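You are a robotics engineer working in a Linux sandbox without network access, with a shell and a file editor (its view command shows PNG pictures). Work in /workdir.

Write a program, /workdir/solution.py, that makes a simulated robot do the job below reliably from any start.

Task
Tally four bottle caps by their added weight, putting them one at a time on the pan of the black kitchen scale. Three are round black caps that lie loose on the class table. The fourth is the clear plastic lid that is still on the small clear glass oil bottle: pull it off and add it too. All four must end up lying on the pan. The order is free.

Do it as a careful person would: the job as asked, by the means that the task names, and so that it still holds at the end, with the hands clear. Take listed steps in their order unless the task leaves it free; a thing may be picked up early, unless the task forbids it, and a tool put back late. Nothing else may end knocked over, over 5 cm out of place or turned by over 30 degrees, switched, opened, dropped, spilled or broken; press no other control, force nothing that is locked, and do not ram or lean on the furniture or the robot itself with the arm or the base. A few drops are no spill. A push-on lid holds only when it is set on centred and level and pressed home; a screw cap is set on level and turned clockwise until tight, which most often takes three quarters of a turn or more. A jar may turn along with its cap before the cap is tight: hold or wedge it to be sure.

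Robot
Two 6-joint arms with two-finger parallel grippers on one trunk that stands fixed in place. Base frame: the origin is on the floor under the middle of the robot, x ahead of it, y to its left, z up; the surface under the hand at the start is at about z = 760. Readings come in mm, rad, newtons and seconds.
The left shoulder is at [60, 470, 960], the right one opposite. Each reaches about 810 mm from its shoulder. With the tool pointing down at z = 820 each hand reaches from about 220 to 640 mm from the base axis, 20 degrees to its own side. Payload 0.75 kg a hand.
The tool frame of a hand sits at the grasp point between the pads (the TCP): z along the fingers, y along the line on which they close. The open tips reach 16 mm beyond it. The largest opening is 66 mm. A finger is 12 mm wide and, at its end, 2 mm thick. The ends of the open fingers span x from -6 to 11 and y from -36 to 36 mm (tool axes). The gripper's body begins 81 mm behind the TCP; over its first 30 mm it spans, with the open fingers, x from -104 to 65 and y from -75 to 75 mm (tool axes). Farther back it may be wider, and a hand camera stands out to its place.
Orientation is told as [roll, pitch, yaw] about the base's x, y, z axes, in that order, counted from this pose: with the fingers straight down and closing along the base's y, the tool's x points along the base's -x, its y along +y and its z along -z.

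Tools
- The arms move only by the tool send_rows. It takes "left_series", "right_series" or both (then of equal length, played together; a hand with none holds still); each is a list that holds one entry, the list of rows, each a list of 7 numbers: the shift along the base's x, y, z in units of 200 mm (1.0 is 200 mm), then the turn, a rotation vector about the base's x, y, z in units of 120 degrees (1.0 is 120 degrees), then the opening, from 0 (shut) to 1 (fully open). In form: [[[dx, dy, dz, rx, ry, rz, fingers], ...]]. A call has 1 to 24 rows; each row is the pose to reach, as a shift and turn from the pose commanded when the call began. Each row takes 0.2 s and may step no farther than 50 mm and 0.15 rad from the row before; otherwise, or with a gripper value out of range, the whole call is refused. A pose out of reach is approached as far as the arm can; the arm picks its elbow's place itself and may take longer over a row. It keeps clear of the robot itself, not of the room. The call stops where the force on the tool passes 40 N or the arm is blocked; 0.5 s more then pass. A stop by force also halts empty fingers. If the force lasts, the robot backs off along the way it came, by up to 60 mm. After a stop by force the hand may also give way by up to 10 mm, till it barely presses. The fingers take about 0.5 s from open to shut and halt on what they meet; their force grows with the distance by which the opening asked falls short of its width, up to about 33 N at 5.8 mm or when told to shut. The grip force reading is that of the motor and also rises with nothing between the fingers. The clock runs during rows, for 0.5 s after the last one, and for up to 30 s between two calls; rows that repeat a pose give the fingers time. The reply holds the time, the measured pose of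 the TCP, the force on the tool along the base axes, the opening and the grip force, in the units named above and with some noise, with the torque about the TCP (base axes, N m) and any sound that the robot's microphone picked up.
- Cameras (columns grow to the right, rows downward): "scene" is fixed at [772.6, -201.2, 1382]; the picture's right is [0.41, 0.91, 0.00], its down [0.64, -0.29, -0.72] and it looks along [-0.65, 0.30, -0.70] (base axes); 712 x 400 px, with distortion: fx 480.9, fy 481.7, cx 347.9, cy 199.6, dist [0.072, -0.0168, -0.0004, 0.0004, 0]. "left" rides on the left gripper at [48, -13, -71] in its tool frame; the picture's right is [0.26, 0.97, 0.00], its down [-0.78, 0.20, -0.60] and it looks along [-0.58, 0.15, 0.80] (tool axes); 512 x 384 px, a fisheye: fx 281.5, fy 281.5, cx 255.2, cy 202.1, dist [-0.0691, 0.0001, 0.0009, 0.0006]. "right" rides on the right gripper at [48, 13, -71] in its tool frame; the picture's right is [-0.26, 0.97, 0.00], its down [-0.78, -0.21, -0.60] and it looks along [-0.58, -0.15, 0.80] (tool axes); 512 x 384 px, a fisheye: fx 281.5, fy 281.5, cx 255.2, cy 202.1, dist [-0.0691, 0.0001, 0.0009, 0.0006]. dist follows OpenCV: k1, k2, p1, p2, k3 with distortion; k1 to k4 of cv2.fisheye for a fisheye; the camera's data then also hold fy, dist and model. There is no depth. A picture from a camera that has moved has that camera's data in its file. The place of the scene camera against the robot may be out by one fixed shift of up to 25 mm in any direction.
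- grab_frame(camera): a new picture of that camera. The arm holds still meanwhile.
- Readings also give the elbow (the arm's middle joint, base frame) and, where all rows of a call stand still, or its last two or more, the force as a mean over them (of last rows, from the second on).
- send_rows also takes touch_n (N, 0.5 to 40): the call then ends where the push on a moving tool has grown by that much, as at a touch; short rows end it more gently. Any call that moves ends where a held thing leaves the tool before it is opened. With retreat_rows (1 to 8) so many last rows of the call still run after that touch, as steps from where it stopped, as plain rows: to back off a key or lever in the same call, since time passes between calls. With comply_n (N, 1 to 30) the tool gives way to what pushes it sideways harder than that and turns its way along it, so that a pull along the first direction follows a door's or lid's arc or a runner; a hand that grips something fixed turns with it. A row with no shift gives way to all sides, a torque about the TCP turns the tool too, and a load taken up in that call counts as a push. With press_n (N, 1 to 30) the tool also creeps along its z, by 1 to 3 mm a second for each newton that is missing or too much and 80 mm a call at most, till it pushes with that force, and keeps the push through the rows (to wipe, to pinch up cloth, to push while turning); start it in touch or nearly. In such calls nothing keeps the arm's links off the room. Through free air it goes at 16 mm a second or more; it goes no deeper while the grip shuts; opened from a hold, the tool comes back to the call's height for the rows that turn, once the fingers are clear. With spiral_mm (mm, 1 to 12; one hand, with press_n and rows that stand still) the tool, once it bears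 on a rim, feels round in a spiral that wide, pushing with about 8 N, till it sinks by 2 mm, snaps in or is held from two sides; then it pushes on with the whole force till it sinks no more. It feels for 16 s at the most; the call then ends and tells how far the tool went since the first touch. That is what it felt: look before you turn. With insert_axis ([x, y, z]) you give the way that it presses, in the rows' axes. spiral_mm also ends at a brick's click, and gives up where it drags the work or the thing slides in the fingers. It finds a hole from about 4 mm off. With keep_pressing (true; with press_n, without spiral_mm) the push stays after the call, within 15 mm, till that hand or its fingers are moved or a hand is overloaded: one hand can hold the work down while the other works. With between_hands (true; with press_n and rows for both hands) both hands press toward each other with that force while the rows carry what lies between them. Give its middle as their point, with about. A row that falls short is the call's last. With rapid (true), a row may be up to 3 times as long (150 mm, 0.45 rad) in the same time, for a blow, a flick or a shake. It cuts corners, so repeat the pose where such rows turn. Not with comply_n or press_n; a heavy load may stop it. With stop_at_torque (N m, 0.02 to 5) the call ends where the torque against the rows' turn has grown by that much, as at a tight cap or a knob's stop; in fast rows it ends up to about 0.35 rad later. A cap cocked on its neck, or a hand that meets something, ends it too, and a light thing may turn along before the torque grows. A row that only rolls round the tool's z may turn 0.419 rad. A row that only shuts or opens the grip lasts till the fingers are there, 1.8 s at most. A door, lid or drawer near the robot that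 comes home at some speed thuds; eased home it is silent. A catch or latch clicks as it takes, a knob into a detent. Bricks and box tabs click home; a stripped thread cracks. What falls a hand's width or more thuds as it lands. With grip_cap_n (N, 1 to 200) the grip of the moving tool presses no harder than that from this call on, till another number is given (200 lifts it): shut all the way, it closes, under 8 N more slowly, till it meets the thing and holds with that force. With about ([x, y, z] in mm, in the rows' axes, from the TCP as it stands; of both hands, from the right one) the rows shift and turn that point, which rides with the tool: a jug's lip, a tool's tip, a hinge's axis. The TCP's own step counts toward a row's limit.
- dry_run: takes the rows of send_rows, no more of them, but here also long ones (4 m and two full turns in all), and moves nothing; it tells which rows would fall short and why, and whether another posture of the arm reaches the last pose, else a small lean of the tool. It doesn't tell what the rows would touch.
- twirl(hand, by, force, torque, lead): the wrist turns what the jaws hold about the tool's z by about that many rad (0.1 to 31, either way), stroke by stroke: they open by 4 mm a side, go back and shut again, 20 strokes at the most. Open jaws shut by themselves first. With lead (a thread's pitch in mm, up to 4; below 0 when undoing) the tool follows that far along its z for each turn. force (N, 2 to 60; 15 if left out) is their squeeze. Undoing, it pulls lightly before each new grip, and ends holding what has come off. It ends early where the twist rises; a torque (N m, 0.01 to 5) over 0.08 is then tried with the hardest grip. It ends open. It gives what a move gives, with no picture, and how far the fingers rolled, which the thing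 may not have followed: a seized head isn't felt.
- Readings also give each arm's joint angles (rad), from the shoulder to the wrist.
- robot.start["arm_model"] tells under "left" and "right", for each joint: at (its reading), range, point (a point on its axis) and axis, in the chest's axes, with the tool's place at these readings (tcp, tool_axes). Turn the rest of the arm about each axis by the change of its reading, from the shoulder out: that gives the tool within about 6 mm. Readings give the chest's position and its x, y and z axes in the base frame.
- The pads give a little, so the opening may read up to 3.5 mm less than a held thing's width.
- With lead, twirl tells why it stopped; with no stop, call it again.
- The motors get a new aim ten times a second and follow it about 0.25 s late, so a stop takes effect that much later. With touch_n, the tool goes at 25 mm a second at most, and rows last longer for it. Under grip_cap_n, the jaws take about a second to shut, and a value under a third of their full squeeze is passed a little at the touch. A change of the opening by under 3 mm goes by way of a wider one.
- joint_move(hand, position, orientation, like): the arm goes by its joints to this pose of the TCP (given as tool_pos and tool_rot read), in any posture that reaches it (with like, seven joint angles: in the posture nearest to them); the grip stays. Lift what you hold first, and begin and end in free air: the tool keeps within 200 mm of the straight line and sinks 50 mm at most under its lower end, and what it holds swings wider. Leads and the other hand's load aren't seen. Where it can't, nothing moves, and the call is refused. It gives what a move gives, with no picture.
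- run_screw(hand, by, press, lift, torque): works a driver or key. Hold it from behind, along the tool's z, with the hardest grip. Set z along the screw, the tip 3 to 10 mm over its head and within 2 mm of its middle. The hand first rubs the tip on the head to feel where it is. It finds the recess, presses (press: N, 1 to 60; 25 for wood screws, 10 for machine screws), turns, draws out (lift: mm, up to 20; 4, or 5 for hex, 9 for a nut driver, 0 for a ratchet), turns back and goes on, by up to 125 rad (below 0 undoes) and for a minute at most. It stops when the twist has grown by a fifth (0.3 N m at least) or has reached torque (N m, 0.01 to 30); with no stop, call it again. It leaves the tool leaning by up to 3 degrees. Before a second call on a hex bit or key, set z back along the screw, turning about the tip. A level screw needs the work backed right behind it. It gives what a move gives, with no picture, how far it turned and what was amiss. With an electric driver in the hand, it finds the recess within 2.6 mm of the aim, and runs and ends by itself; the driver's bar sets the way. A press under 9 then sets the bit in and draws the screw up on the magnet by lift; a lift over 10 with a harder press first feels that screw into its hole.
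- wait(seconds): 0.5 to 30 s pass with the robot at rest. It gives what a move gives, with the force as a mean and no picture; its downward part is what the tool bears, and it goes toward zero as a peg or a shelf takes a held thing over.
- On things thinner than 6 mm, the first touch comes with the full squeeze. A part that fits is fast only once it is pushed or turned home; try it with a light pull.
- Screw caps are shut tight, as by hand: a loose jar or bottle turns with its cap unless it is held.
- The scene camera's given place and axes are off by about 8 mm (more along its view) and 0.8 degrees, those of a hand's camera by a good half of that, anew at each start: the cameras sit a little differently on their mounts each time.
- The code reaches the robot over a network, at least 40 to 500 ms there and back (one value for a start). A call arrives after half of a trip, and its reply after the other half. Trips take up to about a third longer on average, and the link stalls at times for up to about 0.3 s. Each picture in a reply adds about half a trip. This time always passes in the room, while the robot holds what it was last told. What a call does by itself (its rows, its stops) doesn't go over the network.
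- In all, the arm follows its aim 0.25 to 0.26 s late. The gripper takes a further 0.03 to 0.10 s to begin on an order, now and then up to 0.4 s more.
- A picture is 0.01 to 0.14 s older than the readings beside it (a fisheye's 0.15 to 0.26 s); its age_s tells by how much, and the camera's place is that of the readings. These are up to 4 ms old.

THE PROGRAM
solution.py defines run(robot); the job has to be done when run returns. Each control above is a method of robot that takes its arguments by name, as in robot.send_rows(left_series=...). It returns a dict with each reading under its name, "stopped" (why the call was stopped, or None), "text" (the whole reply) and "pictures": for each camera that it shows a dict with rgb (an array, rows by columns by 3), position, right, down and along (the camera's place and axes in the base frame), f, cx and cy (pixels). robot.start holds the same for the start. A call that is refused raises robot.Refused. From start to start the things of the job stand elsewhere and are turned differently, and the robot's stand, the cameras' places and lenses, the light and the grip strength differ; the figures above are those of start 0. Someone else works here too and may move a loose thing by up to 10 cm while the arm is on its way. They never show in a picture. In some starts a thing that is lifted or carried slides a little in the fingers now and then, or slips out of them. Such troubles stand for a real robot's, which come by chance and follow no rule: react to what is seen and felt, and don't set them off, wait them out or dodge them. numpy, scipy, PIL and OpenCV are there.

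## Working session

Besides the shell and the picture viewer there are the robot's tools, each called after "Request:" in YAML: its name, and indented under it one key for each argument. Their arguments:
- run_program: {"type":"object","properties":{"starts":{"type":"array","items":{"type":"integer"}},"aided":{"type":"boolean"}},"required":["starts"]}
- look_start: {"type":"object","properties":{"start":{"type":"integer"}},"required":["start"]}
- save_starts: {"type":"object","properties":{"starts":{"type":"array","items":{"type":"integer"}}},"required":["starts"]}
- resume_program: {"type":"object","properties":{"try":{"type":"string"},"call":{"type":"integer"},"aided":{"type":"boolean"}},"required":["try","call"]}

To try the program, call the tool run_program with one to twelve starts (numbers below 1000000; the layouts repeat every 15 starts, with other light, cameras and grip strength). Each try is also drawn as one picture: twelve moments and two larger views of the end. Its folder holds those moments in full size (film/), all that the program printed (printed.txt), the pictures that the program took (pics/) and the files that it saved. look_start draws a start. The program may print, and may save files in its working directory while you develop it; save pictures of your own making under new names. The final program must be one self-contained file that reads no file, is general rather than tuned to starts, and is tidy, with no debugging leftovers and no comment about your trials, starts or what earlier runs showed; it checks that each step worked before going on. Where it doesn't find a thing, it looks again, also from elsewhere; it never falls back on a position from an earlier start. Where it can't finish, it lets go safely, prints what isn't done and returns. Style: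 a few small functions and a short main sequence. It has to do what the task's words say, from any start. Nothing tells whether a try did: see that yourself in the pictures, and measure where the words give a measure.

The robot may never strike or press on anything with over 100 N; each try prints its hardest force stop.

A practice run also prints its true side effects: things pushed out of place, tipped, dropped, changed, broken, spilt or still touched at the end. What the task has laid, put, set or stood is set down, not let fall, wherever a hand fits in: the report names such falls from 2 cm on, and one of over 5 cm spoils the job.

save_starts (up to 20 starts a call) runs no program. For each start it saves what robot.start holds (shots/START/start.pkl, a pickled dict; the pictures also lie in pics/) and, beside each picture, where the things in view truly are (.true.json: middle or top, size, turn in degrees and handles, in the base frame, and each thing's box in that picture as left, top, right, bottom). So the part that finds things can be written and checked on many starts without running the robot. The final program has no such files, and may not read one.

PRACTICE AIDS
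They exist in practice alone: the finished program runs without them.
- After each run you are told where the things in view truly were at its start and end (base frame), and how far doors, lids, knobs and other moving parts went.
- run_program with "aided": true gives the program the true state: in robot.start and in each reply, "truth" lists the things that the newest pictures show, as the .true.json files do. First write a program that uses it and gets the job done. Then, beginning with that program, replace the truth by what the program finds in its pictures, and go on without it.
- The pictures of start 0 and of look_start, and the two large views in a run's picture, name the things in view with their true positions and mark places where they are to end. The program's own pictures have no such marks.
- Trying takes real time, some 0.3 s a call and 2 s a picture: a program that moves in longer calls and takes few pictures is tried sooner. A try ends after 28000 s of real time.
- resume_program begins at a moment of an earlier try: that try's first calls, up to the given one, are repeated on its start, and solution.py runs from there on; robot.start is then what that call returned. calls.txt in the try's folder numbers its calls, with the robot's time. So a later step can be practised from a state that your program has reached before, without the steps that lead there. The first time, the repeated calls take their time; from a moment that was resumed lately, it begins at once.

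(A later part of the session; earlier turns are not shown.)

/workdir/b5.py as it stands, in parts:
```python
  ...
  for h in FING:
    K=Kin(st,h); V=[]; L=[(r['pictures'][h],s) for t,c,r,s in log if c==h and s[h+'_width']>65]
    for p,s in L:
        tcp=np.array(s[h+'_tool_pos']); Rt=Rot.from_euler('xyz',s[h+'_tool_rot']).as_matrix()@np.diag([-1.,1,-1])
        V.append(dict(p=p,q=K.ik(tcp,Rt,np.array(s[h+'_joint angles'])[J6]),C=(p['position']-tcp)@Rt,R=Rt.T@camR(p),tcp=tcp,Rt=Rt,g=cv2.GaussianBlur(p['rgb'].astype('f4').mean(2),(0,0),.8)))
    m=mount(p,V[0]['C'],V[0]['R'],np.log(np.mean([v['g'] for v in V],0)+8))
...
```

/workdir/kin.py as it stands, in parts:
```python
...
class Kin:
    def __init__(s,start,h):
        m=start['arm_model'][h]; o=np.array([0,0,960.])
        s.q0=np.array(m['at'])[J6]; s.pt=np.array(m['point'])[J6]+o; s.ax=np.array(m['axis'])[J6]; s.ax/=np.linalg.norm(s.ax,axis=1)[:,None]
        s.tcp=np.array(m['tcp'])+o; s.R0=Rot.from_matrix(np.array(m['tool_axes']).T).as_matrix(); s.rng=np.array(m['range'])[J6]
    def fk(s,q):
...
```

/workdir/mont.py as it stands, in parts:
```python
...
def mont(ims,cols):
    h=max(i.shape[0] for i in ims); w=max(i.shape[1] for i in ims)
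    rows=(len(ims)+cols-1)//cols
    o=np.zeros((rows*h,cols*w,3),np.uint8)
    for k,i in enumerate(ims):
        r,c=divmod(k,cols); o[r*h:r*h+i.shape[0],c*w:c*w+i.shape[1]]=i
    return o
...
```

```bash
cd /workdir && cat > lib.py <<'E'
"""Put three black caps and the oil bottle's clear lid on the pan of the kitchen scale."""
import itertools

import cv2
import numpy as np
from numpy.linalg import inv, norm
from scipy.optimize import least_squares
from scipy.spatial.transform import Rotation as Rot

TABLE, PAN_TOP = 762, 780
PAN_HALF = np.array([70, 73])
CAP_RADIUS, CAP_HEIGHT = 14, 16
LID_RADIUS, LID_HEIGHT, LID_TOP = 23.5, 10, 856
BOTTLE_RADIUS = 24.5
OPEN = 66

JOINTS = [0, 1, 3, 4, 5, 6]
PLAY = np.array([2.6, 18.3, 6.6, 2.0, 3.3, 3.5]) / 1e3
SAG = np.array([0, 0.066, 0, 0, 0, 0]) / 1e3
FIRST_DOUBT = np.array([1, 1, 1, 3, 3, 3, 0, 0, 3, 0])
DRIFT = np.array([.05, .05, .05, .7, .7, .7, .3, .3, .3, .05])
MOVED = np.array([0, 0, 0, 0, 0, 0, 40, 40, 0, 10])
FINGER_EDGES = np.array([
    [(-1.7, 33.4, 13.2), (-16.3, 37.5, -25.5), (-1, 0, 0)],
    [(1.0, 33.0, 15.3), (8.0, 33.0, 15.3), (0, -1, 0)],
    [(9.1, 37.1, 13.3), (13.8, 46.5, -9.3), (1, 0, 0)],
    [(1.5, 35.4, -4.7), (-4.7, 37.1, -21.7), (-1, 0, 0)],
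    [(2.9, 35.7, -4.4), (4.5, 36.6, -13.0), (1, 0, 0)]])


class Setback(Exception):
    """A step did not work."""


def frame(position=(0, 0, 0), turn=np.eye(3)):
    pose = np.eye(4)
    pose[:3, :3], pose[:3, 3] = turn, position
    return pose


def yawed(x, y, z, yaw):
    return frame((x, y, z), Rot.from_euler("z", yaw, degrees=True).as_matrix())


def aimed(point, heading, pitch):
    turn = Rot.from_euler("yz", [pitch + 90, heading], degrees=True)
    return frame(point, turn.as_matrix())


def backed(pose, back, up=0):
    return frame((0, 0, up)) @ pose @ frame((0, 0, -back))


def apply(pose, points):
    return np.asarray(points) @ pose[:3, :3].T + pose[:3, 3]


def difference(start, end):
    turn = Rot.from_matrix(end[:3, :3] @ start[:3, :3].T)
    return np.r_[end[:3, 3] - start[:3, 3], turn.as_rotvec()]


def grid(centre, spans, steps):
    axes = [np.arange(-span, span + step / 2, step) for span, step in zip(spans, steps)]
    return centre + np.stack(np.meshgrid(*axes), -1).reshape(-1, len(axes))


class Arm:
    def __init__(self, robot, hand):
        self.robot, self.hand, self.side = robot, hand, 1 if hand == "left" else -1
        model, chest = robot.start["arm_model"][hand], np.array(robot.start["chest position"])
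        self.home, axes, self.limits = (np.array(model[k])[JOINTS] for k in ("at", "axis", "range"))
        self.axes = axes / norm(axes, axis=1, keepdims=True)
        self.pivots = np.array(model["point"])[JOINTS] + chest
        self.tool = frame(model["tcp"] + chest, Rot.from_matrix(np.transpose(model["tool_axes"])).as_matrix())
        self.base, self.offsets, self.mount = np.eye(4), np.zeros(6), np.eye(4)
        self.doubt = np.diag(FIRST_DOUBT ** 2.)
        self.opening = OPEN
        self.read(robot.start)
        self.command = self.order(self.joints)

    def forward(self, joints):
        chain, axes, pivots = np.eye(4), [], []
        turns = Rot.from_rotvec(self.axes * (joints - self.home)[:, None]).as_matrix()
        for axis, pivot, turn in zip(self.axes, self.pivots, turns):
            axes.append(chain[:3, :3] @ axis)
            pivots.append(apply(chain, pivot))
            chain = chain @ frame(pivot - turn @ pivot, turn)
        pose = chain @ self.tool
        return pose, np.hstack([np.cross(axes, pose[:3, 3] - pivots), axes]).T

    def inverse(self, goal, joints):
        for _ in range(50):
            pose, jacobian = self.forward(joints)
            step = np.linalg.solve(jacobian, difference(pose, goal))
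            if abs(step).max() < 1e-4:
                return joints
            joints = joints + step * min(1, .3 / abs(step).max())
        raise Setback(f"out of the {self.hand} hand's reach")

    def read(self, reply):
        roll, pitch, yaw = reply[self.hand + "_tool_rot"]
        turn = Rot.from_euler("xyz", [roll, pitch, yaw]).as_matrix() @ np.diag([-1, 1, -1])
        self.reading = frame(reply[self.hand + "_tool_pos"], turn)
        self.joints = self.inverse(self.reading, np.array(reply[self.hand + "_joint angles"])[JOINTS])
        self.width, self.reply = reply[self.hand + "_width"], reply

    @property
    def pose(self):
        return self.base @ self.forward(self.joints + self.offsets)[0]

    def order(self, joints):
        """The pose to command so that the joints, sagging under their weight, stand at these angles."""
        wrist = backed(self.forward(joints)[0], 200)
        return self.forward(joints - SAG * norm(wrist[:2, 3] - self.pivots[1, :2]))[0]

    def heading(self, point):
        x, y = point[:2] - apply(self.base, self.pivots[1])[:2]
        return np.degrees(np.arctan2(y, x))

    def reaches(self, goal):
        goal = inv(self.base) @ goal
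        if norm(backed(goal, 200)[:3, 3] - self.pivots[1]) > 595:
            return False
        return abs(np.sin(self.inverse(goal, self.home)[4])) > .25

    def send(self, poses):
        for first in range(0, len(poses), 24):
            part = poses[first:first + 24]
            rows = [difference(self.command, pose) / np.repeat([200, np.radians(120)], 3) for pose in part]
            series = [[[*row.tolist(), self.opening / OPEN] for row in rows]]
            self.read(self.robot.send_rows(**{self.hand + "_series": series}))
            self.command = part[-1]
            if self.reply["stopped"]:
                self.command = self.order(self.joints)
                raise Setback(self.reply["stopped"])

    def push(self, goal, step=20):
        start, joints, path = self.pose, self.joints + self.offsets, []
        shift, turn = np.split(difference(start, goal), 2)
        count = int(max(norm(shift) / step, norm(turn) / .08)) + 1
        for share in np.arange(1, count + 1) / count:
            pose = frame(start[:3, 3] + share * shift, Rot.from_rotvec(share * turn).as_matrix() @ start[:3, :3])
            before, joints = joints, self.inverse(inv(self.base) @ pose, joints)
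            path.append(joints + PLAY * np.clip((joints - before) / .0005, -1, 1))
        self.send([self.order(each - self.offsets) for each in path + [path[-1], path[-1], joints]])

    def move(self, goal, step=20, within=8):
        for _ in range(3):
            self.push(goal, step)
            self.command = self.order(self.joints)
            miss = norm(difference(self.pose, goal)[:3])
            if miss < within:
                return
        if miss > within + 4:
            raise Setback(f"the {self.hand} hand stays {miss:.0f} mm from its goal")

    def grip(self, opening):
        self.opening = opening
        self.send([self.command] * 2)

    def park(self):
        self.move(self.base @ aimed((250, 270 * self.side, 1010), -25 * self.side, 80), 30, 20)


class View:
    def __init__(self, arm):
        self.arm, self.joints = arm, arm.joints
        self.lens = lens = arm.robot.grab_frame(camera=arm.hand)["pictures"][arm.hand]
        axes = np.transpose([lens["right"], lens["down"], lens["along"]])
        self.seat = inv(arm.reading) @ frame(lens["position"], axes)
        self.grey = cv2.GaussianBlur(lens["rgb"].mean(2, dtype="f4"), (0, 0), .8) + 8
        self.width = arm.width
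        self.place()

    def place(self, change=np.zeros(10)):
        arm = self.arm
        tool = arm.forward(self.joints + arm.offsets + np.radians(change[:6]))[0]
        self.tool = yawed(*change[6:]) @ arm.base @ tool
        self.camera = self.tool @ self.seat @ arm.mount
        return self

    def pixels(self, points):
        lens, ray = self.lens, apply(inv(self.camera), points).astype("f4")
        radius = np.hypot(ray[..., :1], ray[..., 1:2]) + 1e-6
        angle = np.arctan2(radius, ray[..., 2:])
        bent = angle * np.polyval([*lens["dist"][::-1], 1], angle ** 2)
        return ray[..., :2] / radius * bent * [lens["f"], lens["fy"]] + [lens["cx"], lens["cy"]]

    def sample(self, pixels):
        flat = pixels.reshape(-1, *pixels.shape[-2:]).astype("f4")
        return cv2.remap(self.grey, flat, None, cv2.INTER_LINEAR, borderValue=np.nan).reshape(pixels.shape[:-1])

    def hide_fingers(self):
        rows, columns = np.indices(self.grey.shape)
        self.grey[np.hypot(columns - self.lens["cx"], rows - self.lens["cy"]) > 262] = np.nan
        for side in (-1, 1):
            finger = apply(self.tool, finger_points(self.width, side))
            cv2.fillConvexPoly(self.grey, cv2.convexHull(self.pixels(finger).astype("i4")), np.nan)
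        return self

    def contrast(self, points, outward, reach):
        outer, inner = (self.sample(self.pixels(points + way * reach * outward)) for way in (1, -1))
        return np.tanh(np.log(outer / inner) / .25)

    def search(self, outline, places, reach):
        parts = np.array_split(places, len(places) // 2000 + 1)
        scores = np.concatenate([np.nan_to_num(self.contrast(*outline(part), reach)).mean(-1) for part in parts])
        return places[scores.argmax()], scores.max()

    def edges(self, points, outward, window):
        pixels = self.pixels(points)
        across = (self.pixels(points + np.cross([0, 0, 1], outward)) - pixels)[:, ::-1] * [1, -1]
        across *= np.sign(((self.pixels(points + outward) - pixels) * across).sum(1, keepdims=True))
        across /= norm(across, axis=1, keepdims=True)
        steps = np.arange(-window - 1, window + 1.1, .25)
        profile = self.sample(pixels[:, None] + across[:, None] * steps[:, None])
        rise = profile[:, 8:] - profile[:, :-8]
        offset = steps[4:-4][rise.argmax(1)]
        seen = (rise.max(1) > 10) & (abs(offset) < window)
        return points[seen], (pixels + across * (offset[:, None] + .6))[seen], across[seen]

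    def misfit(self, points, pixels, across):
        return ((self.pixels(points) - pixels) * across).sum(1)


def finger_points(width, side):
    tip = [(x, y, 17) for x in (-2, 11) for y in (-1, 3)]
    root = [(x, y, -55) for x in (-30, 23) for y in (5, 33)]
    return (np.linspace(tip, root, 8).reshape(-1, 3) + [0, width / 2, 0]) * [1, side, 1]


def rounded_box(half_x, half_y, radius, count):
    angle = np.arange(count) * 2 * np.pi / count
    ray = np.c_[np.cos(angle), np.sin(angle), 0 * angle]
    border = ray / abs(ray).max(1, keepdims=True) * [half_x, half_y, 0]
    core = np.array([half_x - radius, half_y - radius, 0])
    outward = border - np.clip(border, -core, core)
    outward /= norm(outward, axis=1, keepdims=True)
    return np.clip(border, -core, core) + radius * outward, outward


def scale_outline(places):
    body, outward = rounded_box(110.3, 85.1, 22, 90)
    display, inward = rounded_box(11.7, 29.7, 1, 30)
    points = np.vstack([body + (-18, 0, PAN_TOP - 1), display + (-104, 0, PAN_TOP)])
    turns = Rot.from_euler("z", -places[:, 2:], degrees=True).as_matrix()
    return points @ turns + places[:, None] * [1, 1, 0], np.vstack([outward, -inward]) @ turns


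def seat_camera(arm, views):
    view = View.__new__(View)
    view.__dict__.update(views[0].__dict__)
    view.grey = np.mean([each.grey for each in views], 0)
    edge = np.linspace(FINGER_EDGES[:, 0], FINGER_EDGES[:, 1], 8).reshape(-1, 3)
    lighter = np.tile(FINGER_EDGES[:, 2], (8, 1))
    points = apply(view.tool, np.vstack([edge, edge * [1, -1, 1]]))
    outward = np.vstack([lighter, lighter * [1, -1, 1]]) @ view.tool[:3, :3].T
    shift = np.zeros(3)
    for spans, steps, reach in ((10, 10, 22), (1, 1, 2), 1.2), ((1.5, 1.5, 3), (.25, .25, .5), .4):
        shift, score = view.search(lambda shifts: (points - shifts[:, None] @ view.camera[:3, :3].T, outward),
                                   grid(shift, spans, steps), reach)
    arm.mount = arm.mount @ frame(shift)
    note('mount', arm.hand, view.seat[:3, :3] @ shift, score)


def fit_scale(view, centre=(0, 0, 0), spans=(120, 120, 18)):
    arm = view.arm
    place, _ = view.search(scale_outline, grid(centre, spans, (10, 10, 6)), 7)
    place, score = view.search(scale_outline, grid(place, (9, 9, 6), (3, 3, 1.5)), 4)
    note('scale', arm.hand, place, score)
    if score < .35:
        return False
    doubt = arm.doubt + np.diag(DRIFT ** 2)
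    if norm(place[:2]) > 25:
        arm.base = inv(yawed(*place[:2], 0, place[2])) @ arm.base
        place, doubt = np.zeros(3), doubt + np.diag(MOVED ** 2)
    (points,), (outward,) = scale_outline(np.zeros((1, 3)))
    prior = np.linalg.cholesky(inv(doubt)).T
    change = np.r_[np.zeros(6), -place[:2], 0, -place[2]]
    for window in (10, 6, 4, 3):
        edges = view.place(change).edges(points, outward, window)
        fit = least_squares(lambda x: np.r_[view.place(x).misfit(*edges), np.tile(prior @ x / 4, 16)],
                            change, loss="cauchy", f_scale=window / 5)
        change = fit.x
    arm.offsets = arm.offsets + np.radians(change[:6])
    arm.base, arm.doubt = yawed(*change[6:]) @ arm.base, inv(fit.jac.T @ fit.jac)
    view.place()
    note('   fit', len(edges[0]), np.median(abs(view.misfit(*edges))), change)
    return True
E
sed -i 's/apply(inv(self.camera), points).astype("f4")/apply(inv(self.camera), points)/' lib.py
cat > t1.py <<'E'
import pickle,sys,time,lib; from lib import *
np.set_printoptions(precision=1,suppress=True,linewidth=170)
lib.note=lambda *a:print(*[round(float(x),2) if isinstance(x,(float,np.floating)) else x for x in a])
class Fake:
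    def grab_frame(s,camera): return s.r
for run in sys.argv[1:]:
    st,log=pickle.load(open(f'runs/{run}/log.pkl','rb')); R=Fake(); R.start=st
    print([t['top'] for t in st['truth'] if t['name']=='kitchen scale pan'])
    for h in('left','right'):
        a=Arm(R,h); R.r=st; t=time.time(); v0=View(a); g=v0.grey.copy(); fit_scale(v0.hide_fingers(),(420,0,0),(200,250,180)); print(time.time()-t); v0.grey=g; V=[]
        for _,c,r,s in log:
            if c==h: R.r=r; a.read(s); V.append(View(a))
        seat_camera(a,V[:2]+[v0]); a.doubt=np.diag(FIRST_DOUBT**2.+MOVED**2)
        for v in V[2:]: t=time.time(); fit_scale(v.place().hide_fingers())
        print(time.time()-t,np.degrees(a.offsets),inv(a.base)[:3,3])
E
python3 t1.py 007_start5
```

```text
[[398.0, -20.0, 780.0]]
scale left [417. -10.  -3.] 0.73
   fit 93 0.31 [-0.3  0.3  0.2  5.9 -0.2  0.8 43.7 26.7 -0.4 -0.4]
2.6645243167877197
mount left [-6.9 -2.   5.4] 0.6
scale left [10.   3.  -1.5] 0.6
   fit 82 0.36 [-0.  -0.1 -0.1  3.4 -0.6  0.5  2.8  9.2  0.  -1.2]
scale left [ 7. 10.  6.] 0.42
   fit 74 0.45 [  2.4  -0.3  -0.2   0.7   0.6 -11.1  29.8  16.4  -0.8  11.6]
scale left [-13.  -24.    1.5] 0.79
   fit 97 0.24 [ -0.3  -0.3   0.5  -3.9   0.1   5.5 -26.2 -28.3   0.2  -2. ]
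scale left [16. 10.  0.] 0.52
   fit 87 0.17 [ -1.4   0.   -0.3  -0.6   0.1   6.1 -28.4 -15.7   0.6  -7.3]
scale left [-14. -73.  -3.] 0.41
   fit 61 0.95 [  0.3  -0.2   0.7  -0.9  -0.5   0.3   3.2 -10.2   1.7   0.6]
scale left [ 10. -50.   3.] 0.51
   fit 59 0.25 [ -0.1  -0.    0.   -0.    0.7   0.2   1.5 -13.2   0.4  -0.5]
scale left [ 10. 107.   0.] 0.54
   fit 68 0.12 [ 0.3  0.1  0.1  0.5 -1.   0.6  2.3  7.9  0.8 -0.3]
scale left [0.  0.  1.5] 0.36
   fit 47 0.13 [ 0.   0.2 -0.3  0.5  0.1  0.2  1.8  2.   0.1 -0.1]
scale left [4.  0.  1.5] 0.8
   fit 96 0.19 [-0.2 -0.  -0.2  0.3  0.6 -1.  -0.3 -0.3 -0.4  0.3]
scale left [-37.  57.   0.] 0.27
0.08818483352661133 [ 0.8 -0.3  0.5  5.9 -0.2  2. ] [373.  -37.8  -2.2]
scale right [413. -47.   0.] 0.79
   fit 99 0.31 [ -0.1  -0.   -0.    3.2  -1.3   0.1  13.6 -24.3  -0.2   1.8]
2.5472593307495117
mount right [0.7 3.  3.5] 0.7
scale right [-6.  4.  0.] 0.75
   fit 89 0.3 [-0.1 -0.1 -0.   2.7  0.8  0.5 14.7 -7.5  0.2  1.3]
scale right [ 40. -93.  -3.] 0.35
scale right [ 3.  -3.  -1.5] 0.69
   fit 102 0.35 [  0.4  -0.4   0.6  -0.7  -1.  -11.5  15.9 -17.5   0.1 -11.6]
scale right [ 23.  -10.    1.5] 0.62
   fit 97 0.16 [-1.7 -0.3  0.3 -0.5  0.8  5.6 -4.1 14.9 -0.   8.3]
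scale right [ 4. -3. -3.] 0.51
   fit 65 0.16 [-0.3 -0.1  0.  -0.2  0.   1.  -5.1  2.4 -0.3  1.5]
scale right [-3.   0.   1.5] 0.54
   fit 67 0.32 [ 0.3  0.4 -0.5  0.3  0.1  0.   1.  -4.2 -0.3 -0.3]
scale right [-3. -4.  0.] 0.55
   fit 75 0.14 [-0.1 -0.  -0.1 -0.4 -0.8  0.9 -3.1  0.9 -0.9  0.7]
scale right [ 3. -3.  0.] 0.45
   fit 59 0.27 [ 0.  -0.2  0.1 -0.3 -0.   0.6 -1.2  0.2 -0.5  0.5]
scale right [-3.  3.  0.] 0.79
   fit 99 0.14 [-0.1 -0.   0.1 -0.3 -0.3  0.5 -1.2  1.2 -0.3  0.3]
scale right [ -30. -107.    0.] 0.36
   fit 41 0.35 [ 0.1  0.2 -0.2  0.  -0.3  0.   2.3 -6.7  0.5 -0.5]
0.165435791015625 [-1.6 -0.5  0.2  3.7 -2.  -2.3] [ 371.7 -120.4    1.5]
```

```bash
cd /workdir && python3 - <<'E'
s=open('lib.py').read()
s=s[:s.index('def fit_scale')]+'''def find_scale(view):
    """Search the whole table for the scale, and count the arm's frame from there."""
    arm = view.arm
    place = np.r_[apply(arm.base, (420, 0, 0))[:2], 0]
    place, _ = view.search(scale_outline, grid(place, (200, 250, 180), (10, 10, 6)), 7)
    place, score = view.search(scale_outline, grid(place, (9, 9, 6), (3, 3, 1.5)), 4)
    note('find scale', arm.hand, place, score)
    if score > .5:
        arm.base = inv(yawed(*place[:2], 0, place[2])) @ arm.base
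        arm.doubt = arm.doubt + np.diag(MOVED ** 2)
    return score > .5


def fit_scale(view, span=18):
    arm = view.arm
    place, score = view.place().search(scale_outline, grid(0, (span, span, 6), (3, 3, 2)), 4)
    if score < .45:
        note('scale', arm.hand, place, score)
        return False
    (points,), (outward,) = scale_outline(np.zeros((1, 3)))
    prior = inv(arm.doubt + np.diag(DRIFT ** 2))
    change = np.r_[np.zeros(6), -place[:2], 0, -place[2]]
    for window in (12, 8, 5, 3, 2, 2):
        edges = view.place(change).edges(points, outward, window)
        misfit = view.misfit(*edges)
        slopes = np.array([view.place(change + nudge).misfit(*edges) - misfit for nudge in np.eye(10) / 100]) * 100
        weighted = slopes / (1 + (3 * misfit / window) ** 2)
        certainty = prior + weighted @ slopes.T
        change = change - np.linalg.solve(certainty, weighted @ misfit + prior @ change)
    arm.offsets = arm.offsets + np.radians(change[:6])
    arm.base, arm.doubt = yawed(*change[6:]) @ arm.base, inv(certainty)
    view.place()
    note('scale', arm.hand, place, score, 'fit', len(misfit), np.median(abs(misfit)), change)
    return True
'''
s=s.replace("from scipy.optimize import least_squares\n","")
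open('lib.py','w').write(s)
s=open('t1.py').read()
s=s.replace("fit_scale(v0.hide_fingers(),(420,0,0),(200,250,180))","find_scale(v0.hide_fingers())").replace("; a.doubt=np.diag(FIRST_DOUBT**2.+MOVED**2)","").replace("fit_scale(v.place().hide_fingers())","fit_scale(v.place().hide_fingers(),45 if v is V[2] else 18)")
open('t1.py','w').write(s)
E
python3 t1.py 007_start5 007_start11
```

```text
[[398.0, -20.0, 780.0]]
find scale left [417. -10.  -3.] 0.73
2.385141372680664
mount left [-6.9 -2.   5.4] 0.6
scale left [-12. -12.  -2.] 0.51 fit 86 0.15 [-0.3 -0.2 -0.1  5.9 -0.   1.4 33.7 25.9  0.2 -1. ]
scale left [0. 3. 0.] 0.58 fit 71 0.4 [-0.4 -0.1 -0.2 -0.2  0.6  0.4 -4.1 -5.9 -1.8 -0.9]
scale left [0. 0. 0.] 0.81 fit 96 0.35 [ 0.  -0.1  0.2 -0.3 -0.1  0.3 -0.3 -0.7 -0.  -0.2]
scale left [0. 3. 2.] 0.53 fit 90 0.35 [-0.2  0.  -0.2  0.1  0.1 -0.4 -0.6 -0.   0.3  0.2]
scale left [ 9.  0. -4.] 0.35
scale left [-3. -3.  0.] 0.35
scale left [3. 0. 0.] 0.58 fit 71 0.15 [ 0.   0.  -0.1  0.   0.   0.2 -0.2  0.5 -0.3  0. ]
scale left [0. 0. 2.] 0.35
scale left [3. 0. 2.] 0.8 fit 95 0.15 [-0.1 -0.  -0.   0.1  0.3 -0.3 -0.  -0.2 -0.1  0.1]
scale left [-6. 15.  6.] 0.13
0.029039621353149414 [-0.9 -0.3 -0.3  5.7  0.8  1.6] [387.8 -28.5   1.7]
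find scale right [413. -47.   0.] 0.79
2.372220277786255
mount right [0.7 3.  3.5] 0.7
scale right [-6. 18.  2.] 0.74 fit 83 0.35 [ -0.2  -0.1  -0.1   5.5  -0.1   1.1  27.8 -28.3   0.1   3.6]
scale right [-9. -3. -2.] 0.38
scale right [ 3. -6. -4.] 0.69 fit 103 0.4 [ -0.1  -0.3   0.4  -0.7  -1.2  -7.    3.6 -10.    0.1  -6.5]
scale right [12. -3.  0.] 0.69 fit 96 0.35 [-0.1 -0.4  0.4  0.   1.1  1.2 -2.5  6.1 -1.3  1. ]
scale right [ 3.  3. -2.] 0.51 fit 63 0.15 [-0.  -0.1  0.3 -0.1  0.1 -0.1 -0.3  0.3  1.2  0.2]
scale right [3. 0. 0.] 0.49 fit 66 0.4 [ 0.1  0.5 -0.6  0.3  0.3 -0.  -1.1 -3.  -0.6 -0.1]
scale right [-6. -9.  0.] 0.45 fit 76 0.15 [ 0.1 -0.1 -0.1 -0.1 -1.3  0.6 -1.  -0.6 -0.3  0.3]
scale right [ 0. -3.  0.] 0.45
scale right [-3.  3.  0.] 0.78 fit 100 0.35 [ 0.1  0.  -0.1 -0.9 -0.2  1.2 -0.7 -0.3 -0.2  0.2]
scale right [ -3. -18.   4.] 0.31
0.02970266342163086 [-0.1 -0.5  0.3  4.  -1.3 -3.1] [388.6  -9.6   0.9]
[[398.0, -20.0, 780.0]]
find scale left [413. -23.  -3.] 0.7
2.390875816345215
mount left [-1.3  2.7  0.5] 0.69
scale left [-12. -12.  -2.] 0.52 fit 89 0.15 [-0.2 -0.1 -0.   4.5  2.   0.6 32.8 10.4  0.4 -1.3]
scale left [0. 3. 0.] 0.56 fit 72 0.65 [-0.4 -0.1 -0.1 -0.2  0.6  0.8 -4.8 -6.9 -1.1 -1.4]
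scale left [0. 0. 2.] 0.8 fit 97 0.35 [-0.  -0.  -0.1 -0.1  0.  -0.2 -0.3  0.5 -0.7  0.1]
scale left [0. 3. 2.] 0.55 fit 87 0.35 [-0.1  0.1 -0.1 -0.  -0.1 -0.2 -0.1  0.2  0.4  0.2]
scale left [ 3. -6.  2.] 0.35
scale left [ 3. -3.  2.] 0.39
scale left [ 3. -3.  0.] 0.59 fit 75 0.15 [-0.   0.1 -0.1 -0.   0.1  0.2 -0.5  0.5 -0.4  0. ]
scale left [0. 0. 2.] 0.34
scale left [3. 3. 0.] 0.81 fit 98 0.15 [-0.1  0.   0.   0.2  0.1 -0.3  0.1 -0.1  0.1  0.1]
scale left [-6. 12.  6.] 0.14
0.027456283569335938 [-0.8 -0.1 -0.5  4.4  2.7  0.8] [385.5 -26.7   1.4]
find scale right [ 626.  -237.   -22.5] 0.41
2.544841766357422
mount right [ 3.  -3.9  5.8] 0.67
scale right [-45. -45.  -6.] 0.0
scale right [-18. -18.  -6.] 0.0
scale right [-18. -18.  -6.] 0.0
scale right [-18. -18.  -6.] 0.0
scale right [-18. -18.  -6.] 0.0
scale right [-18. -18.  -6.] 0.0
scale right [-18. -18.  -6.] 0.0
scale right [-18. -18.  -6.] 0.0
scale right [-18. -18.  -6.] 0.0
scale right [-18. -18.  -6.] 0.0
0.025458335876464844 [0. 0. 0. 0. 0. 0.] [0. 0. 0.]
```

```bash
cd /workdir && cat > t2.py <<'E'
import pickle,sys,time,lib,json; from lib import *; from mont import mont
np.set_printoptions(precision=1,suppress=True,linewidth=170)
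class Fake:
    def grab_frame(s,camera): return s.r
ims=[]
for i in range(20):
    st=pickle.load(open(f'shots/{i}/start.pkl','rb')); R=Fake(); R.start=R.r=st
    P=[t['top'] for c in('left','right','scene') for t in json.load(open(f'shots/{i}/pics/000_{c}.true.json'))['things'] if t['name']=='kitchen scale pan'][0]; o=[]
    for h in('left','right'):
        v=View(Arm(R,h)).hide_fingers(); G=grid((420,0,0),(200,250,180),(12,12,10))
        sc=np.concatenate([np.nan_to_num(v.contrast(*scale_outline(p),8)).mean(-1) for p in np.array_split(G,30)]); k=sc.argmax()
        bad=(norm(G[:,:2]-P[:2],axis=1)>60)|(abs(G[:,2])>25); o.append('%s %.2f | %.2f %.2f %s'%(G[k]-[*P[:2],0],sc[k],sc[~bad].max(),sc[bad].max(),G[bad][sc[bad].argmax()]-[*P[:2],0]))
        if i in(11,3,8): ims.append(cv2.cvtColor(np.nan_to_num(v.grey-8).astype('u1'),cv2.COLOR_GRAY2BGR))
    print(i,*o,sep='    ')
cv2.imwrite('v/a.png',mont(ims[::2]+ims[1::2],3))
E
python3 t2.py
```

```text
0    [-10.  -2.   0.] 0.52 | 0.52 0.42 [ 86. 142. -90.]    [  2. -14.   0.] 0.64 | 0.64 0.48 [ 206. -170.  170.]
1    [ 2. -2.  0.] 0.53 | 0.53 0.37 [ 218.  142. -110.]    [  2. -14.  10.] 0.45 | 0.45 0.39 [ 218. -134.  100.]
2    [-10.  -2.   0.] 0.55 | 0.55 0.46 [-22.  -2. -90.]    [  2. -14.   0.] 0.47 | 0.47 0.42 [ 206. -134.   80.]
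3    [24.  8.  0.] 0.54 | 0.54 0.47 [ -60.    8. -180.]    [-24.  -4.   0.] 0.54 | 0.54 0.49 [-228.   -4. -180.]
4    [12. -4.  0.] 0.57 | 0.57 0.49 [ -72.    8. -180.]    [ -24. -100.    0.] 0.46 | 0.45 0.46 [ -24. -100.    0.]
5    [14. 10.  0.] 0.61 | 0.61 0.45 [ -58.   10. -180.]    [ 14. -26.   0.] 0.76 | 0.76 0.54 [ -22.  -26. -180.]
6    [14. 34.  0.] 0.41 | 0.41 0.38 [ 110.  214. -170.]    [-10.  10.   0.] 0.60 | 0.60 0.45 [ -34. -230.   10.]
7    [14. 36. 10.] 0.50 | 0.50 0.39 [-34. 324.   0.]    [-22. -60.  90.] 0.39 | 0.29 0.39 [-22. -60.  90.]
8    [12. -2.  0.] 0.74 | 0.74 0.53 [ -24.   -2. -180.]    [ 24. -26.   0.] 0.50 | 0.50 0.50 [ -12.  -26. -180.]
9    [ 2. 20. 10.] 0.45 | 0.45 0.33 [   2.   20. -170.]    [ 2. -4.  0.] 0.52 | 0.52 0.46 [ 218. -112.  170.]
10    [ 2. -2.  0.] 0.54 | 0.54 0.47 [ 110.  190. -170.]    [ 206. -230.  -30.] 0.43 | 0.23 0.43 [ 206. -230.  -30.]
11    [14. -2.  0.] 0.56 | 0.56 0.43 [ -46.   -2. -180.]    [ 218. -218.  150.] 0.40 | 0.23 0.40 [ 218. -218.  150.]
12    [14. -2.  0.] 0.79 | 0.79 0.54 [ -22.   -2. -180.]    [  2. -14.   0.] 0.56 | 0.56 0.42 [-118.  -26.  100.]
13    [-10.  10.   0.] 0.54 | 0.54 0.38 [-10.  10. -90.]    [ 2. -2.  0.] 0.60 | 0.60 0.46 [ -22. -110. -180.]
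14    [12.  8.  0.] 0.59 | 0.59 0.48 [ -72.    8. -180.]    [-12. -16.   0.] 0.44 | 0.44 0.43 [ -48. -256.   10.]
15    [-10.  -2.   0.] 0.54 | 0.54 0.47 [  86.  190. -170.]    [  2. -14.   0.] 0.75 | 0.75 0.51 [ -34.  -14. -180.]
16    [ 2. -2.  0.] 0.59 | 0.59 0.41 [ -34.   10. -180.]    [ 14. -14.   0.] 0.75 | 0.75 0.56 [ -22.  -14. -180.]
17    [14. -2.  0.] 0.66 | 0.66 0.41 [ -22.   -2. -180.]    [-10.  -2.   0.] 0.57 | 0.57 0.44 [-118.  -14.   90.]
18    [24. -4.  0.] 0.70 | 0.70 0.50 [ -12.    8. -180.]    [-12.  -4.   0.] 0.51 | 0.51 0.45 [ -36. -160.   10.]
19    [12. -4.  0.] 0.61 | 0.61 0.49 [ -72.   -4. -180.]    [12. -4.  0.] 0.48 | 0.48 0.47 [-192.    8. -180.]
```

View /workdir/v/a.png

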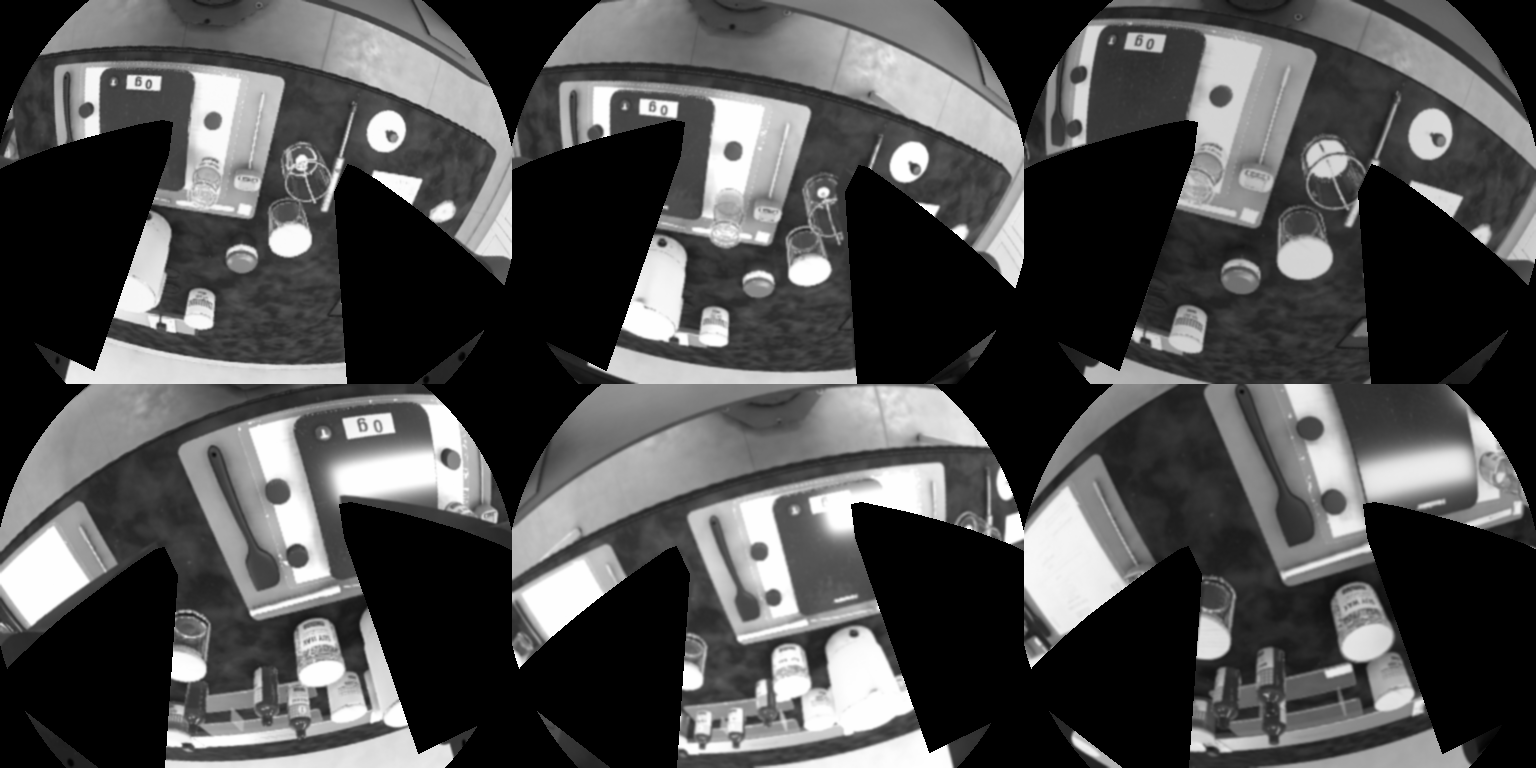

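```bash
cd /workdir && python3 - <<'E'
s=open('lib.py').read()
s=s.replace("grid(place, (200, 250, 180), (10, 10, 6)), 7)\n    place, score = view.search(scale_outline, grid(place, (9, 9, 6), (3, 3, 1.5)), 4)","grid(place, (200, 250, 60), (8, 8, 6)), 8)").replace("    place, _ = view.search(scale_outline, grid(place, (200","    place, score = view.search(scale_outline, grid(place, (200")
s=s.replace("(span, span, 6), (3, 3, 2)), 4)","(span, span, 6), (3, 3, 2)), 6)")
open('lib.py','w').write(s)
E
cat > task.py <<'E'


PINCH = frame((-2, 0, -11))
HAND_BODY = np.vstack([grid((0, 0, -93), (24, 75, 12), (12, 15, 24)), grid((50, 0, -80), (15, 22, 12), (15, 11, 24)),
                       grid((-80, 0, -92), (25, 24, 0), (12.5, 12, 1))])


def sight_scale(arm, swing=0, pitch=70):
    pose = aimed((-18, 0, PAN_TOP), arm.heading(np.zeros(2)) - swing * arm.side, pitch)
    arm.move(pose @ frame((36, 0, -220)), 30, 20)
    return View(arm).hide_fingers()


def get_bearings(arm):
    views = []
    for x, y, z, heading, pitch in (290, 120, 1010, -35, 68), (270, 40, 1040, -15, 72):
        arm.move(arm.base @ aimed((x, y * arm.side, z), heading * arm.side, pitch), 30, 20)
        views.append(View(arm))
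    seat_camera(arm, views)
    find_scale(views[1].place().hide_fingers())
    fit_scale(views[1])
    fit_scale(views[0].place().hide_fingers())
    fit_scale(sight_scale(arm))
    fit_scale(sight_scale(arm, 25, 52))


def clearance(pose, width, things):
    points = apply(pose, np.vstack([finger_points(width, -1), finger_points(width, 1), HAND_BODY]))
    gaps = [(abs(points - (-18, 0, TABLE)) - (110, 85, 18)).max(1)]
    for x, y, radius, top in things:
        gaps.append(np.maximum(norm(points[:, :2] - (x, y), axis=1) - radius, points[:, 2] - top))
    return np.min(gaps)


def pull_lid(left, right):
    right.park(); get_bearings(left)
    B = true_xy('plastic lid')[0]
    lid = backed(aimed((*B, 851), -110, 50), 8)
    left.move(backed(lid, 110, 30)); View(left)
    get_bearings(right)
    B = true_xy('plastic lid')[0]
    swing = next(s for s in (20, 15, 10, 5) if right.reaches(backed(aimed((*B, 806), right.heading(B) + s, 35), 4)) or s == 5)
    note('swing', swing)
    hold = lambda: backed(aimed((*true_xy('oil bottle')[0], 806), right.heading(B) + swing, 35), 4)
    right.move(backed(hold(), 120, 30)); View(right); View(left)
    right.move(backed(hold(), 60), within=2); View(right); View(left)
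    h = hold(); right.move(h, 10); View(right); right.grip(0); note('hold', right.width, true_xy('oil bottle')[0] - B); View(right)
    top = lambda: backed(aimed((*true_xy('plastic lid')[0], 851), -110, 50), 8)
    left.move(backed(top(), 55), within=2); View(left)
    t = top(); left.move(t, 10, 2); View(left); left.grip(0); View(left); note('lid', left.width, true_at('plastic lid'))
    left.push(backed(t, 0, 30), 4); note('pop' in left.reply['text'], left.width); View(left); View(right); note(true_at('plastic lid'), true_at('oil bottle'))
    right.push(h); right.grip(OPEN); right.move(backed(h, 90), 10); View(right); right.move(backed(h, 120, 50)); right.park()
    down = backed(aimed((-30, 33, PAN_TOP + 5 + 4), -110, 50), 8)
    left.move(backed(down, 0, 90)); View(left)
    left.move(backed(down, 0, 20), within=3); View(left); left.push(down, 5); View(left); note(true_at('plastic lid'))
    left.grip(OPEN); View(left); note(true_at('plastic lid')); left.move(backed(down, 0, 130)); View(left)
    fit_scale(sight_scale(left))


def move_cap(arm, cap, spot):
    near = lambda: min(true_xy('bottle cap'), key=lambda c: norm(c - cap))
    heading = arm.heading(cap)
    at = lambda xy, z: aimed((*xy, z + 10), heading, 70) @ PINCH
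    arm.opening = 46
    arm.move(backed(at(near(), TABLE), 120)); fit_scale(View(arm).hide_fingers())
    arm.move(backed(at(near(), TABLE), 35), within=3); View(arm)
    g = at(near(), TABLE); note('clear', clearance(g, 46, [(*true_xy('oil bottle')[0], 25, 856)]))
    if norm(difference(arm.pose, backed(g, 35))[:3]) > 5:
        note('MOVED'); arm.move(backed(arm.pose, 80)); arm.move(backed(g, 115)); View(arm); arm.move(backed(g, 35), within=3); View(arm)
    arm.push(g, 8); View(arm); note('at cap', difference(g, arm.pose)[:3]); arm.grip(0); note('width', arm.width)
    arm.move(backed(g, 0, 40), 10); View(arm)
    d = at(spot, PAN_TOP + 2)
    arm.move(backed(d, 0, 20), within=3); View(arm); arm.push(d, 5); View(arm)
    note('put', difference(d, arm.pose)[:3], arm.width, min(true_at('bottle cap'), key=lambda c: norm(c[:2] - spot)) - [*spot, 0, 0])
    arm.grip(40); arm.move(backed(d, 0, 60), 10); View(arm); arm.opening = OPEN
    fit_scale(sight_scale(arm))


def main(robot):
    left, right = Arm(robot, "left"), Arm(robot, "right")
    pull_lid(left, right)
    caps = sorted(true_xy('bottle cap'), key=lambda c: -c[1] - c[0] / 10)
    move_cap(left, caps[0], (35, 35)); left.park()
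    fit_scale(sight_scale(right))
    move_cap(right, caps[1], (32, -35))
    move_cap(right, caps[2], (-32, -35))
E
cat > dev.py <<'E'


import pickle, traceback
np.set_printoptions(precision=1, suppress=True, linewidth=170)
LOG, TRUE = [], {}
def note(*a):
    line = ' '.join(str(round(float(x), 2) if isinstance(x, (float, np.floating)) else x) for x in a)
    open('notes.txt', 'a').write('[%d %s] ' % (len(LOG), TRUE.get('t')) + line + '\n')
def absorb(tr):
    new = {}
    for t in tr or []: new.setdefault(t['name'], []).append(t)
    for k, v in new.items():
        if len(v) >= len(TRUE.get(k, [])) or k == 'bottle cap': TRUE[k] = v
def true_at(name):
    P = TRUE['kitchen scale pan'][0]['top']
    return [np.r_[np.array(t['centre']) - [P[0], P[1], 0], t.get('tilt', 0)] for t in TRUE[name]]
def true_xy(name): return [t[:2] for t in true_at(name)]
class Spy:
    def __init__(s, robot): s.robot, s.start, s.Refused, s.last = robot, robot.start, robot.Refused, robot.start; absorb(s.start.get('truth'))
    def grab_frame(s, camera):
        r = s.robot.grab_frame(camera=camera); absorb(r.get('truth')); a = ARMS.get(camera)
        LOG.append((camera, r, s.last, a and dict(base=a.base, offsets=a.offsets, mount=a.mount, doubt=a.doubt))); return r
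    def send_rows(s, **k):
        s.last = r = s.robot.send_rows(**k); TRUE['t'] = r['time']; h = next(iter(k))[:-7]
        odd = [l for l in r['text'].split('\n') if not l.startswith(('left_', 'right_', 'chest', 'time', 'left joints', 'right joints'))]
        if odd or r['stopped']: note('  !!', h, r['stopped'], odd, r[h + '_width'], r[h + '_force'])
        return r
ARMS = {}; _init = Arm.__init__
def _spy_init(s, robot, hand): _init(s, robot, hand); ARMS[hand] = s
Arm.__init__ = _spy_init
if 'main' not in globals(): main = run
def run(robot):
    LOG.clear(); TRUE.clear()
    try: main(Spy(robot))
    except Exception: print(traceback.format_exc()[-500:]); note(traceback.format_exc())
    finally: pickle.dump((robot.start, LOG), open('log.pkl', 'wb'))
E
cat lib.py task.py dev.py > solution.py; python3 -c "import solution"
```

```text
(no output)
```

Request:
run_program:
  starts: [21,22]
  aided: true

```text
start 21: the program ran to its end; ended at 187 s after 118 calls; force stops 0; side effects: none; picture: runs/008_start21/film.png
truly, at the start (base frame, mm): bottle cap middle [350.0, 100.0, 770.0], turned -90.0 degrees; kitchen scale pan top [398.0, -20.0, 780.0], turned -90.0 degrees; bottle cap middle [350.0, -140.0, 770.0], turned -90.0 degrees; bottle cap middle [440.0, -140.0, 770.0], turned -90.0 degrees; oil bottle middle [440.0, 105.0, 807.0], turned -90.0 degrees; spatula middle [378.0, -187.0, 765.0], turned -1.0 degrees; wooden lid middle [518.0, -333.0, 839.0], turned -90.0 degrees; kitchen scale tare button middle [294.0, -75.0, 781.0], slid to -0.0 (shut 0.0, open 2.0); plastic lid middle [440.0, 105.0, 851.0], turned -90.0 degrees; wick tube middle [514.0, -161.0, 767.0], turned 2.0 degrees; screw lid middle [597.0, -146.0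, 840.0], turned -95.0 degrees; kitchen scale middle [380.0, -20.0, 771.0], turned -90.0 degrees; candle jar middle [518.0, -333.0, 800.0], turned -90.0 degrees; melter lid middle [600.0, -14.0, 938.0], turned 174.0 degrees; work mat middle [400.0, -16.0, 760.0], turned -90.0 degrees; laminated menu middle [382.0, -10.0, 761.0], turned -91.0 degrees
truly, at the end (base frame, mm): bottle cap middle [433.0, 17.0, 788.0], turned -90.0 degrees; kitchen scale pan top [396.0, -20.0, 780.0], turned -90.0 degrees; bottle cap middle [365.0, -55.0, 788.0], turned -87.0 degrees; bottle cap middle [429.0, -58.0, 788.0], turned -91.0 degrees; oil bottle middle [440.0, 107.0, 807.0], turned -90.0 degrees; kitchen scale tare button middle [293.0, -75.0, 781.0], slid to -0.0 (shut 0.0, open 2.0); plastic lid middle [366.0, 13.0, 785.0], turned -89.0 degrees; kitchen scale middle [378.0, -20.0, 771.0], turned -90.0 degrees; spatula middle [378.0, -187.0, 765.0], turned -1.0 degrees; candle wick middle [395.0, 258.0, 833.0], turned -90.0 degrees; laminated menu middle [380.0, -10.0, 761.0], turned -91.0 degrees; work mat middle [400.0, -16.0, 760.0], turned -90.0 degrees; wicked jar middle [395.0, 258.0, 800.0], turned -90.0 degrees; probe cap middle [303.0, 170.0, 764.0], turned -89.0 degrees; candle snuffer middle [305.0, 400.0, 776.0], turned -90.0 degrees; wick tube middle [514.0, -161.0, 767.0], turned 2.0 degrees
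truly, parts that move: kitchen scale tare button slides from 0 (shut) to 2 (open) mm: -0 at the start, -0 to -0 on the way, -0 at the end; unit button slides from 0 (shut) to 1 (open) mm: -0 at the start, -0 to -0 on the way, -0 at the end; power button slides from 0 (shut) to 1 (open) mm: -0 at the start, -0 to -0 on the way, -0 at the end; dial turns from 0 (shut) to 355 (open) degrees: 0 at the start, 0 to 0 on the way, 0 at the end; melter heat switch turns from 0 (shut) to 14 (open) degrees: -0 at the start, -0 to -0 on the way, -0 at the end

start 22: the program ran to its end; ended at 155 s after 117 calls; force stops 0; side effects: none; picture: runs/008_start22/film.png
truly, at the start (base frame, mm): bottle cap middle [350.0, 50.0, 770.0], turned -90.0 degrees; kitchen scale pan top [398.0, -70.0, 780.0], turned -90.0 degrees; bottle cap middle [350.0, -190.0, 770.0], turned -90.0 degrees; bottle cap middle [440.0, -190.0, 770.0], turned -90.0 degrees; oil bottle middle [463.0, 55.0, 807.0], turned 8.0 degrees; plastic lid middle [463.0, 55.0, 851.0], turned 8.0 degrees; candle wick middle [395.0, 208.0, 833.0], turned -90.0 degrees; probe cap middle [303.0, 120.0, 765.0], turned -89.0 degrees; wicked jar middle [395.0, 208.0, 800.0], turned -90.0 degrees; thermometer middle [377.0, 122.0, 774.0], turned -89.0 degrees; wick sticker middle [395.0, 208.0, 771.0], turned -90.0 degrees; wooden lid middle [510.0, 210.0, 839.0], turned -90.0 degrees; kitchen scale middle [380.0, -70.0, 771.0], turned -90.0 degrees; kitchen scale tare button middle [294.0, -125.0, 781.0], slid to -0.0 (shut 0.0, open 2.0); laminated menu middle [382.0, -60.0, 761.0], turned -91.0 degrees; candle jar middle [510.0, 210.0, 800.0], turned -90.0 degrees
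truly, at the end (base frame, mm): bottle cap middle [430.0, -30.0, 788.0], turned -87.0 degrees; kitchen scale pan top [395.0, -68.0, 780.0], turned -90.0 degrees; bottle cap middle [367.0, -102.0, 788.0], turned -88.0 degrees; bottle cap middle [429.0, -105.0, 788.0], turned -90.0 degrees; oil bottle middle [462.0, 58.0, 807.0], turned 8.0 degrees; kitchen scale tare button middle [291.0, -124.0, 781.0], slid to -0.0 (shut 0.0, open 2.0); plastic lid middle [362.0, -36.0, 785.0], turned 9.0 degrees; kitchen scale middle [377.0, -68.0, 771.0], turned -90.0 degrees; spatula middle [378.0, -237.0, 765.0], turned -1.0 degrees; laminated menu middle [379.0, -59.0, 761.0], turned -91.0 degrees; work mat middle [401.0, -66.0, 760.0], turned -90.0 degrees; candle wick middle [395.0, 208.0, 833.0], turned -90.0 degrees; candle snuffer middle [305.0, 350.0, 776.0], turned -90.0 degrees; wicked jar middle [395.0, 208.0, 800.0], turned -90.0 degrees; probe cap middle [303.0, 120.0, 765.0], turned -89.0 degrees; wick tube middle [514.0, -211.0, 767.0], turned 2.0 degrees
truly, parts that move: kitchen scale tare button slides from 0 (shut) to 2 (open) mm: -0 at the start, -0 to -0 on the way, -0 at the end; lighter button slides from 0 (shut) to 1 (open) mm: -0 at the start, -0 to -0 on the way, -0 at the end; unit button slides from 0 (shut) to 1 (open) mm: -0 at the start, -0 to -0 on the way, -0 at the end; power button slides from 0 (shut) to 1 (open) mm: -0 at the start, -0 to -0 on the way, -0 at the end; dial turns from 0 (shut) to 355 (open) degrees: 0 at the start, 0 to 0 on the way, 0 at the end; melter heat switch turns from 0 (shut) to 14 (open) degrees: -0 at the start, -0 to -0 on the way, -0 at the end
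```

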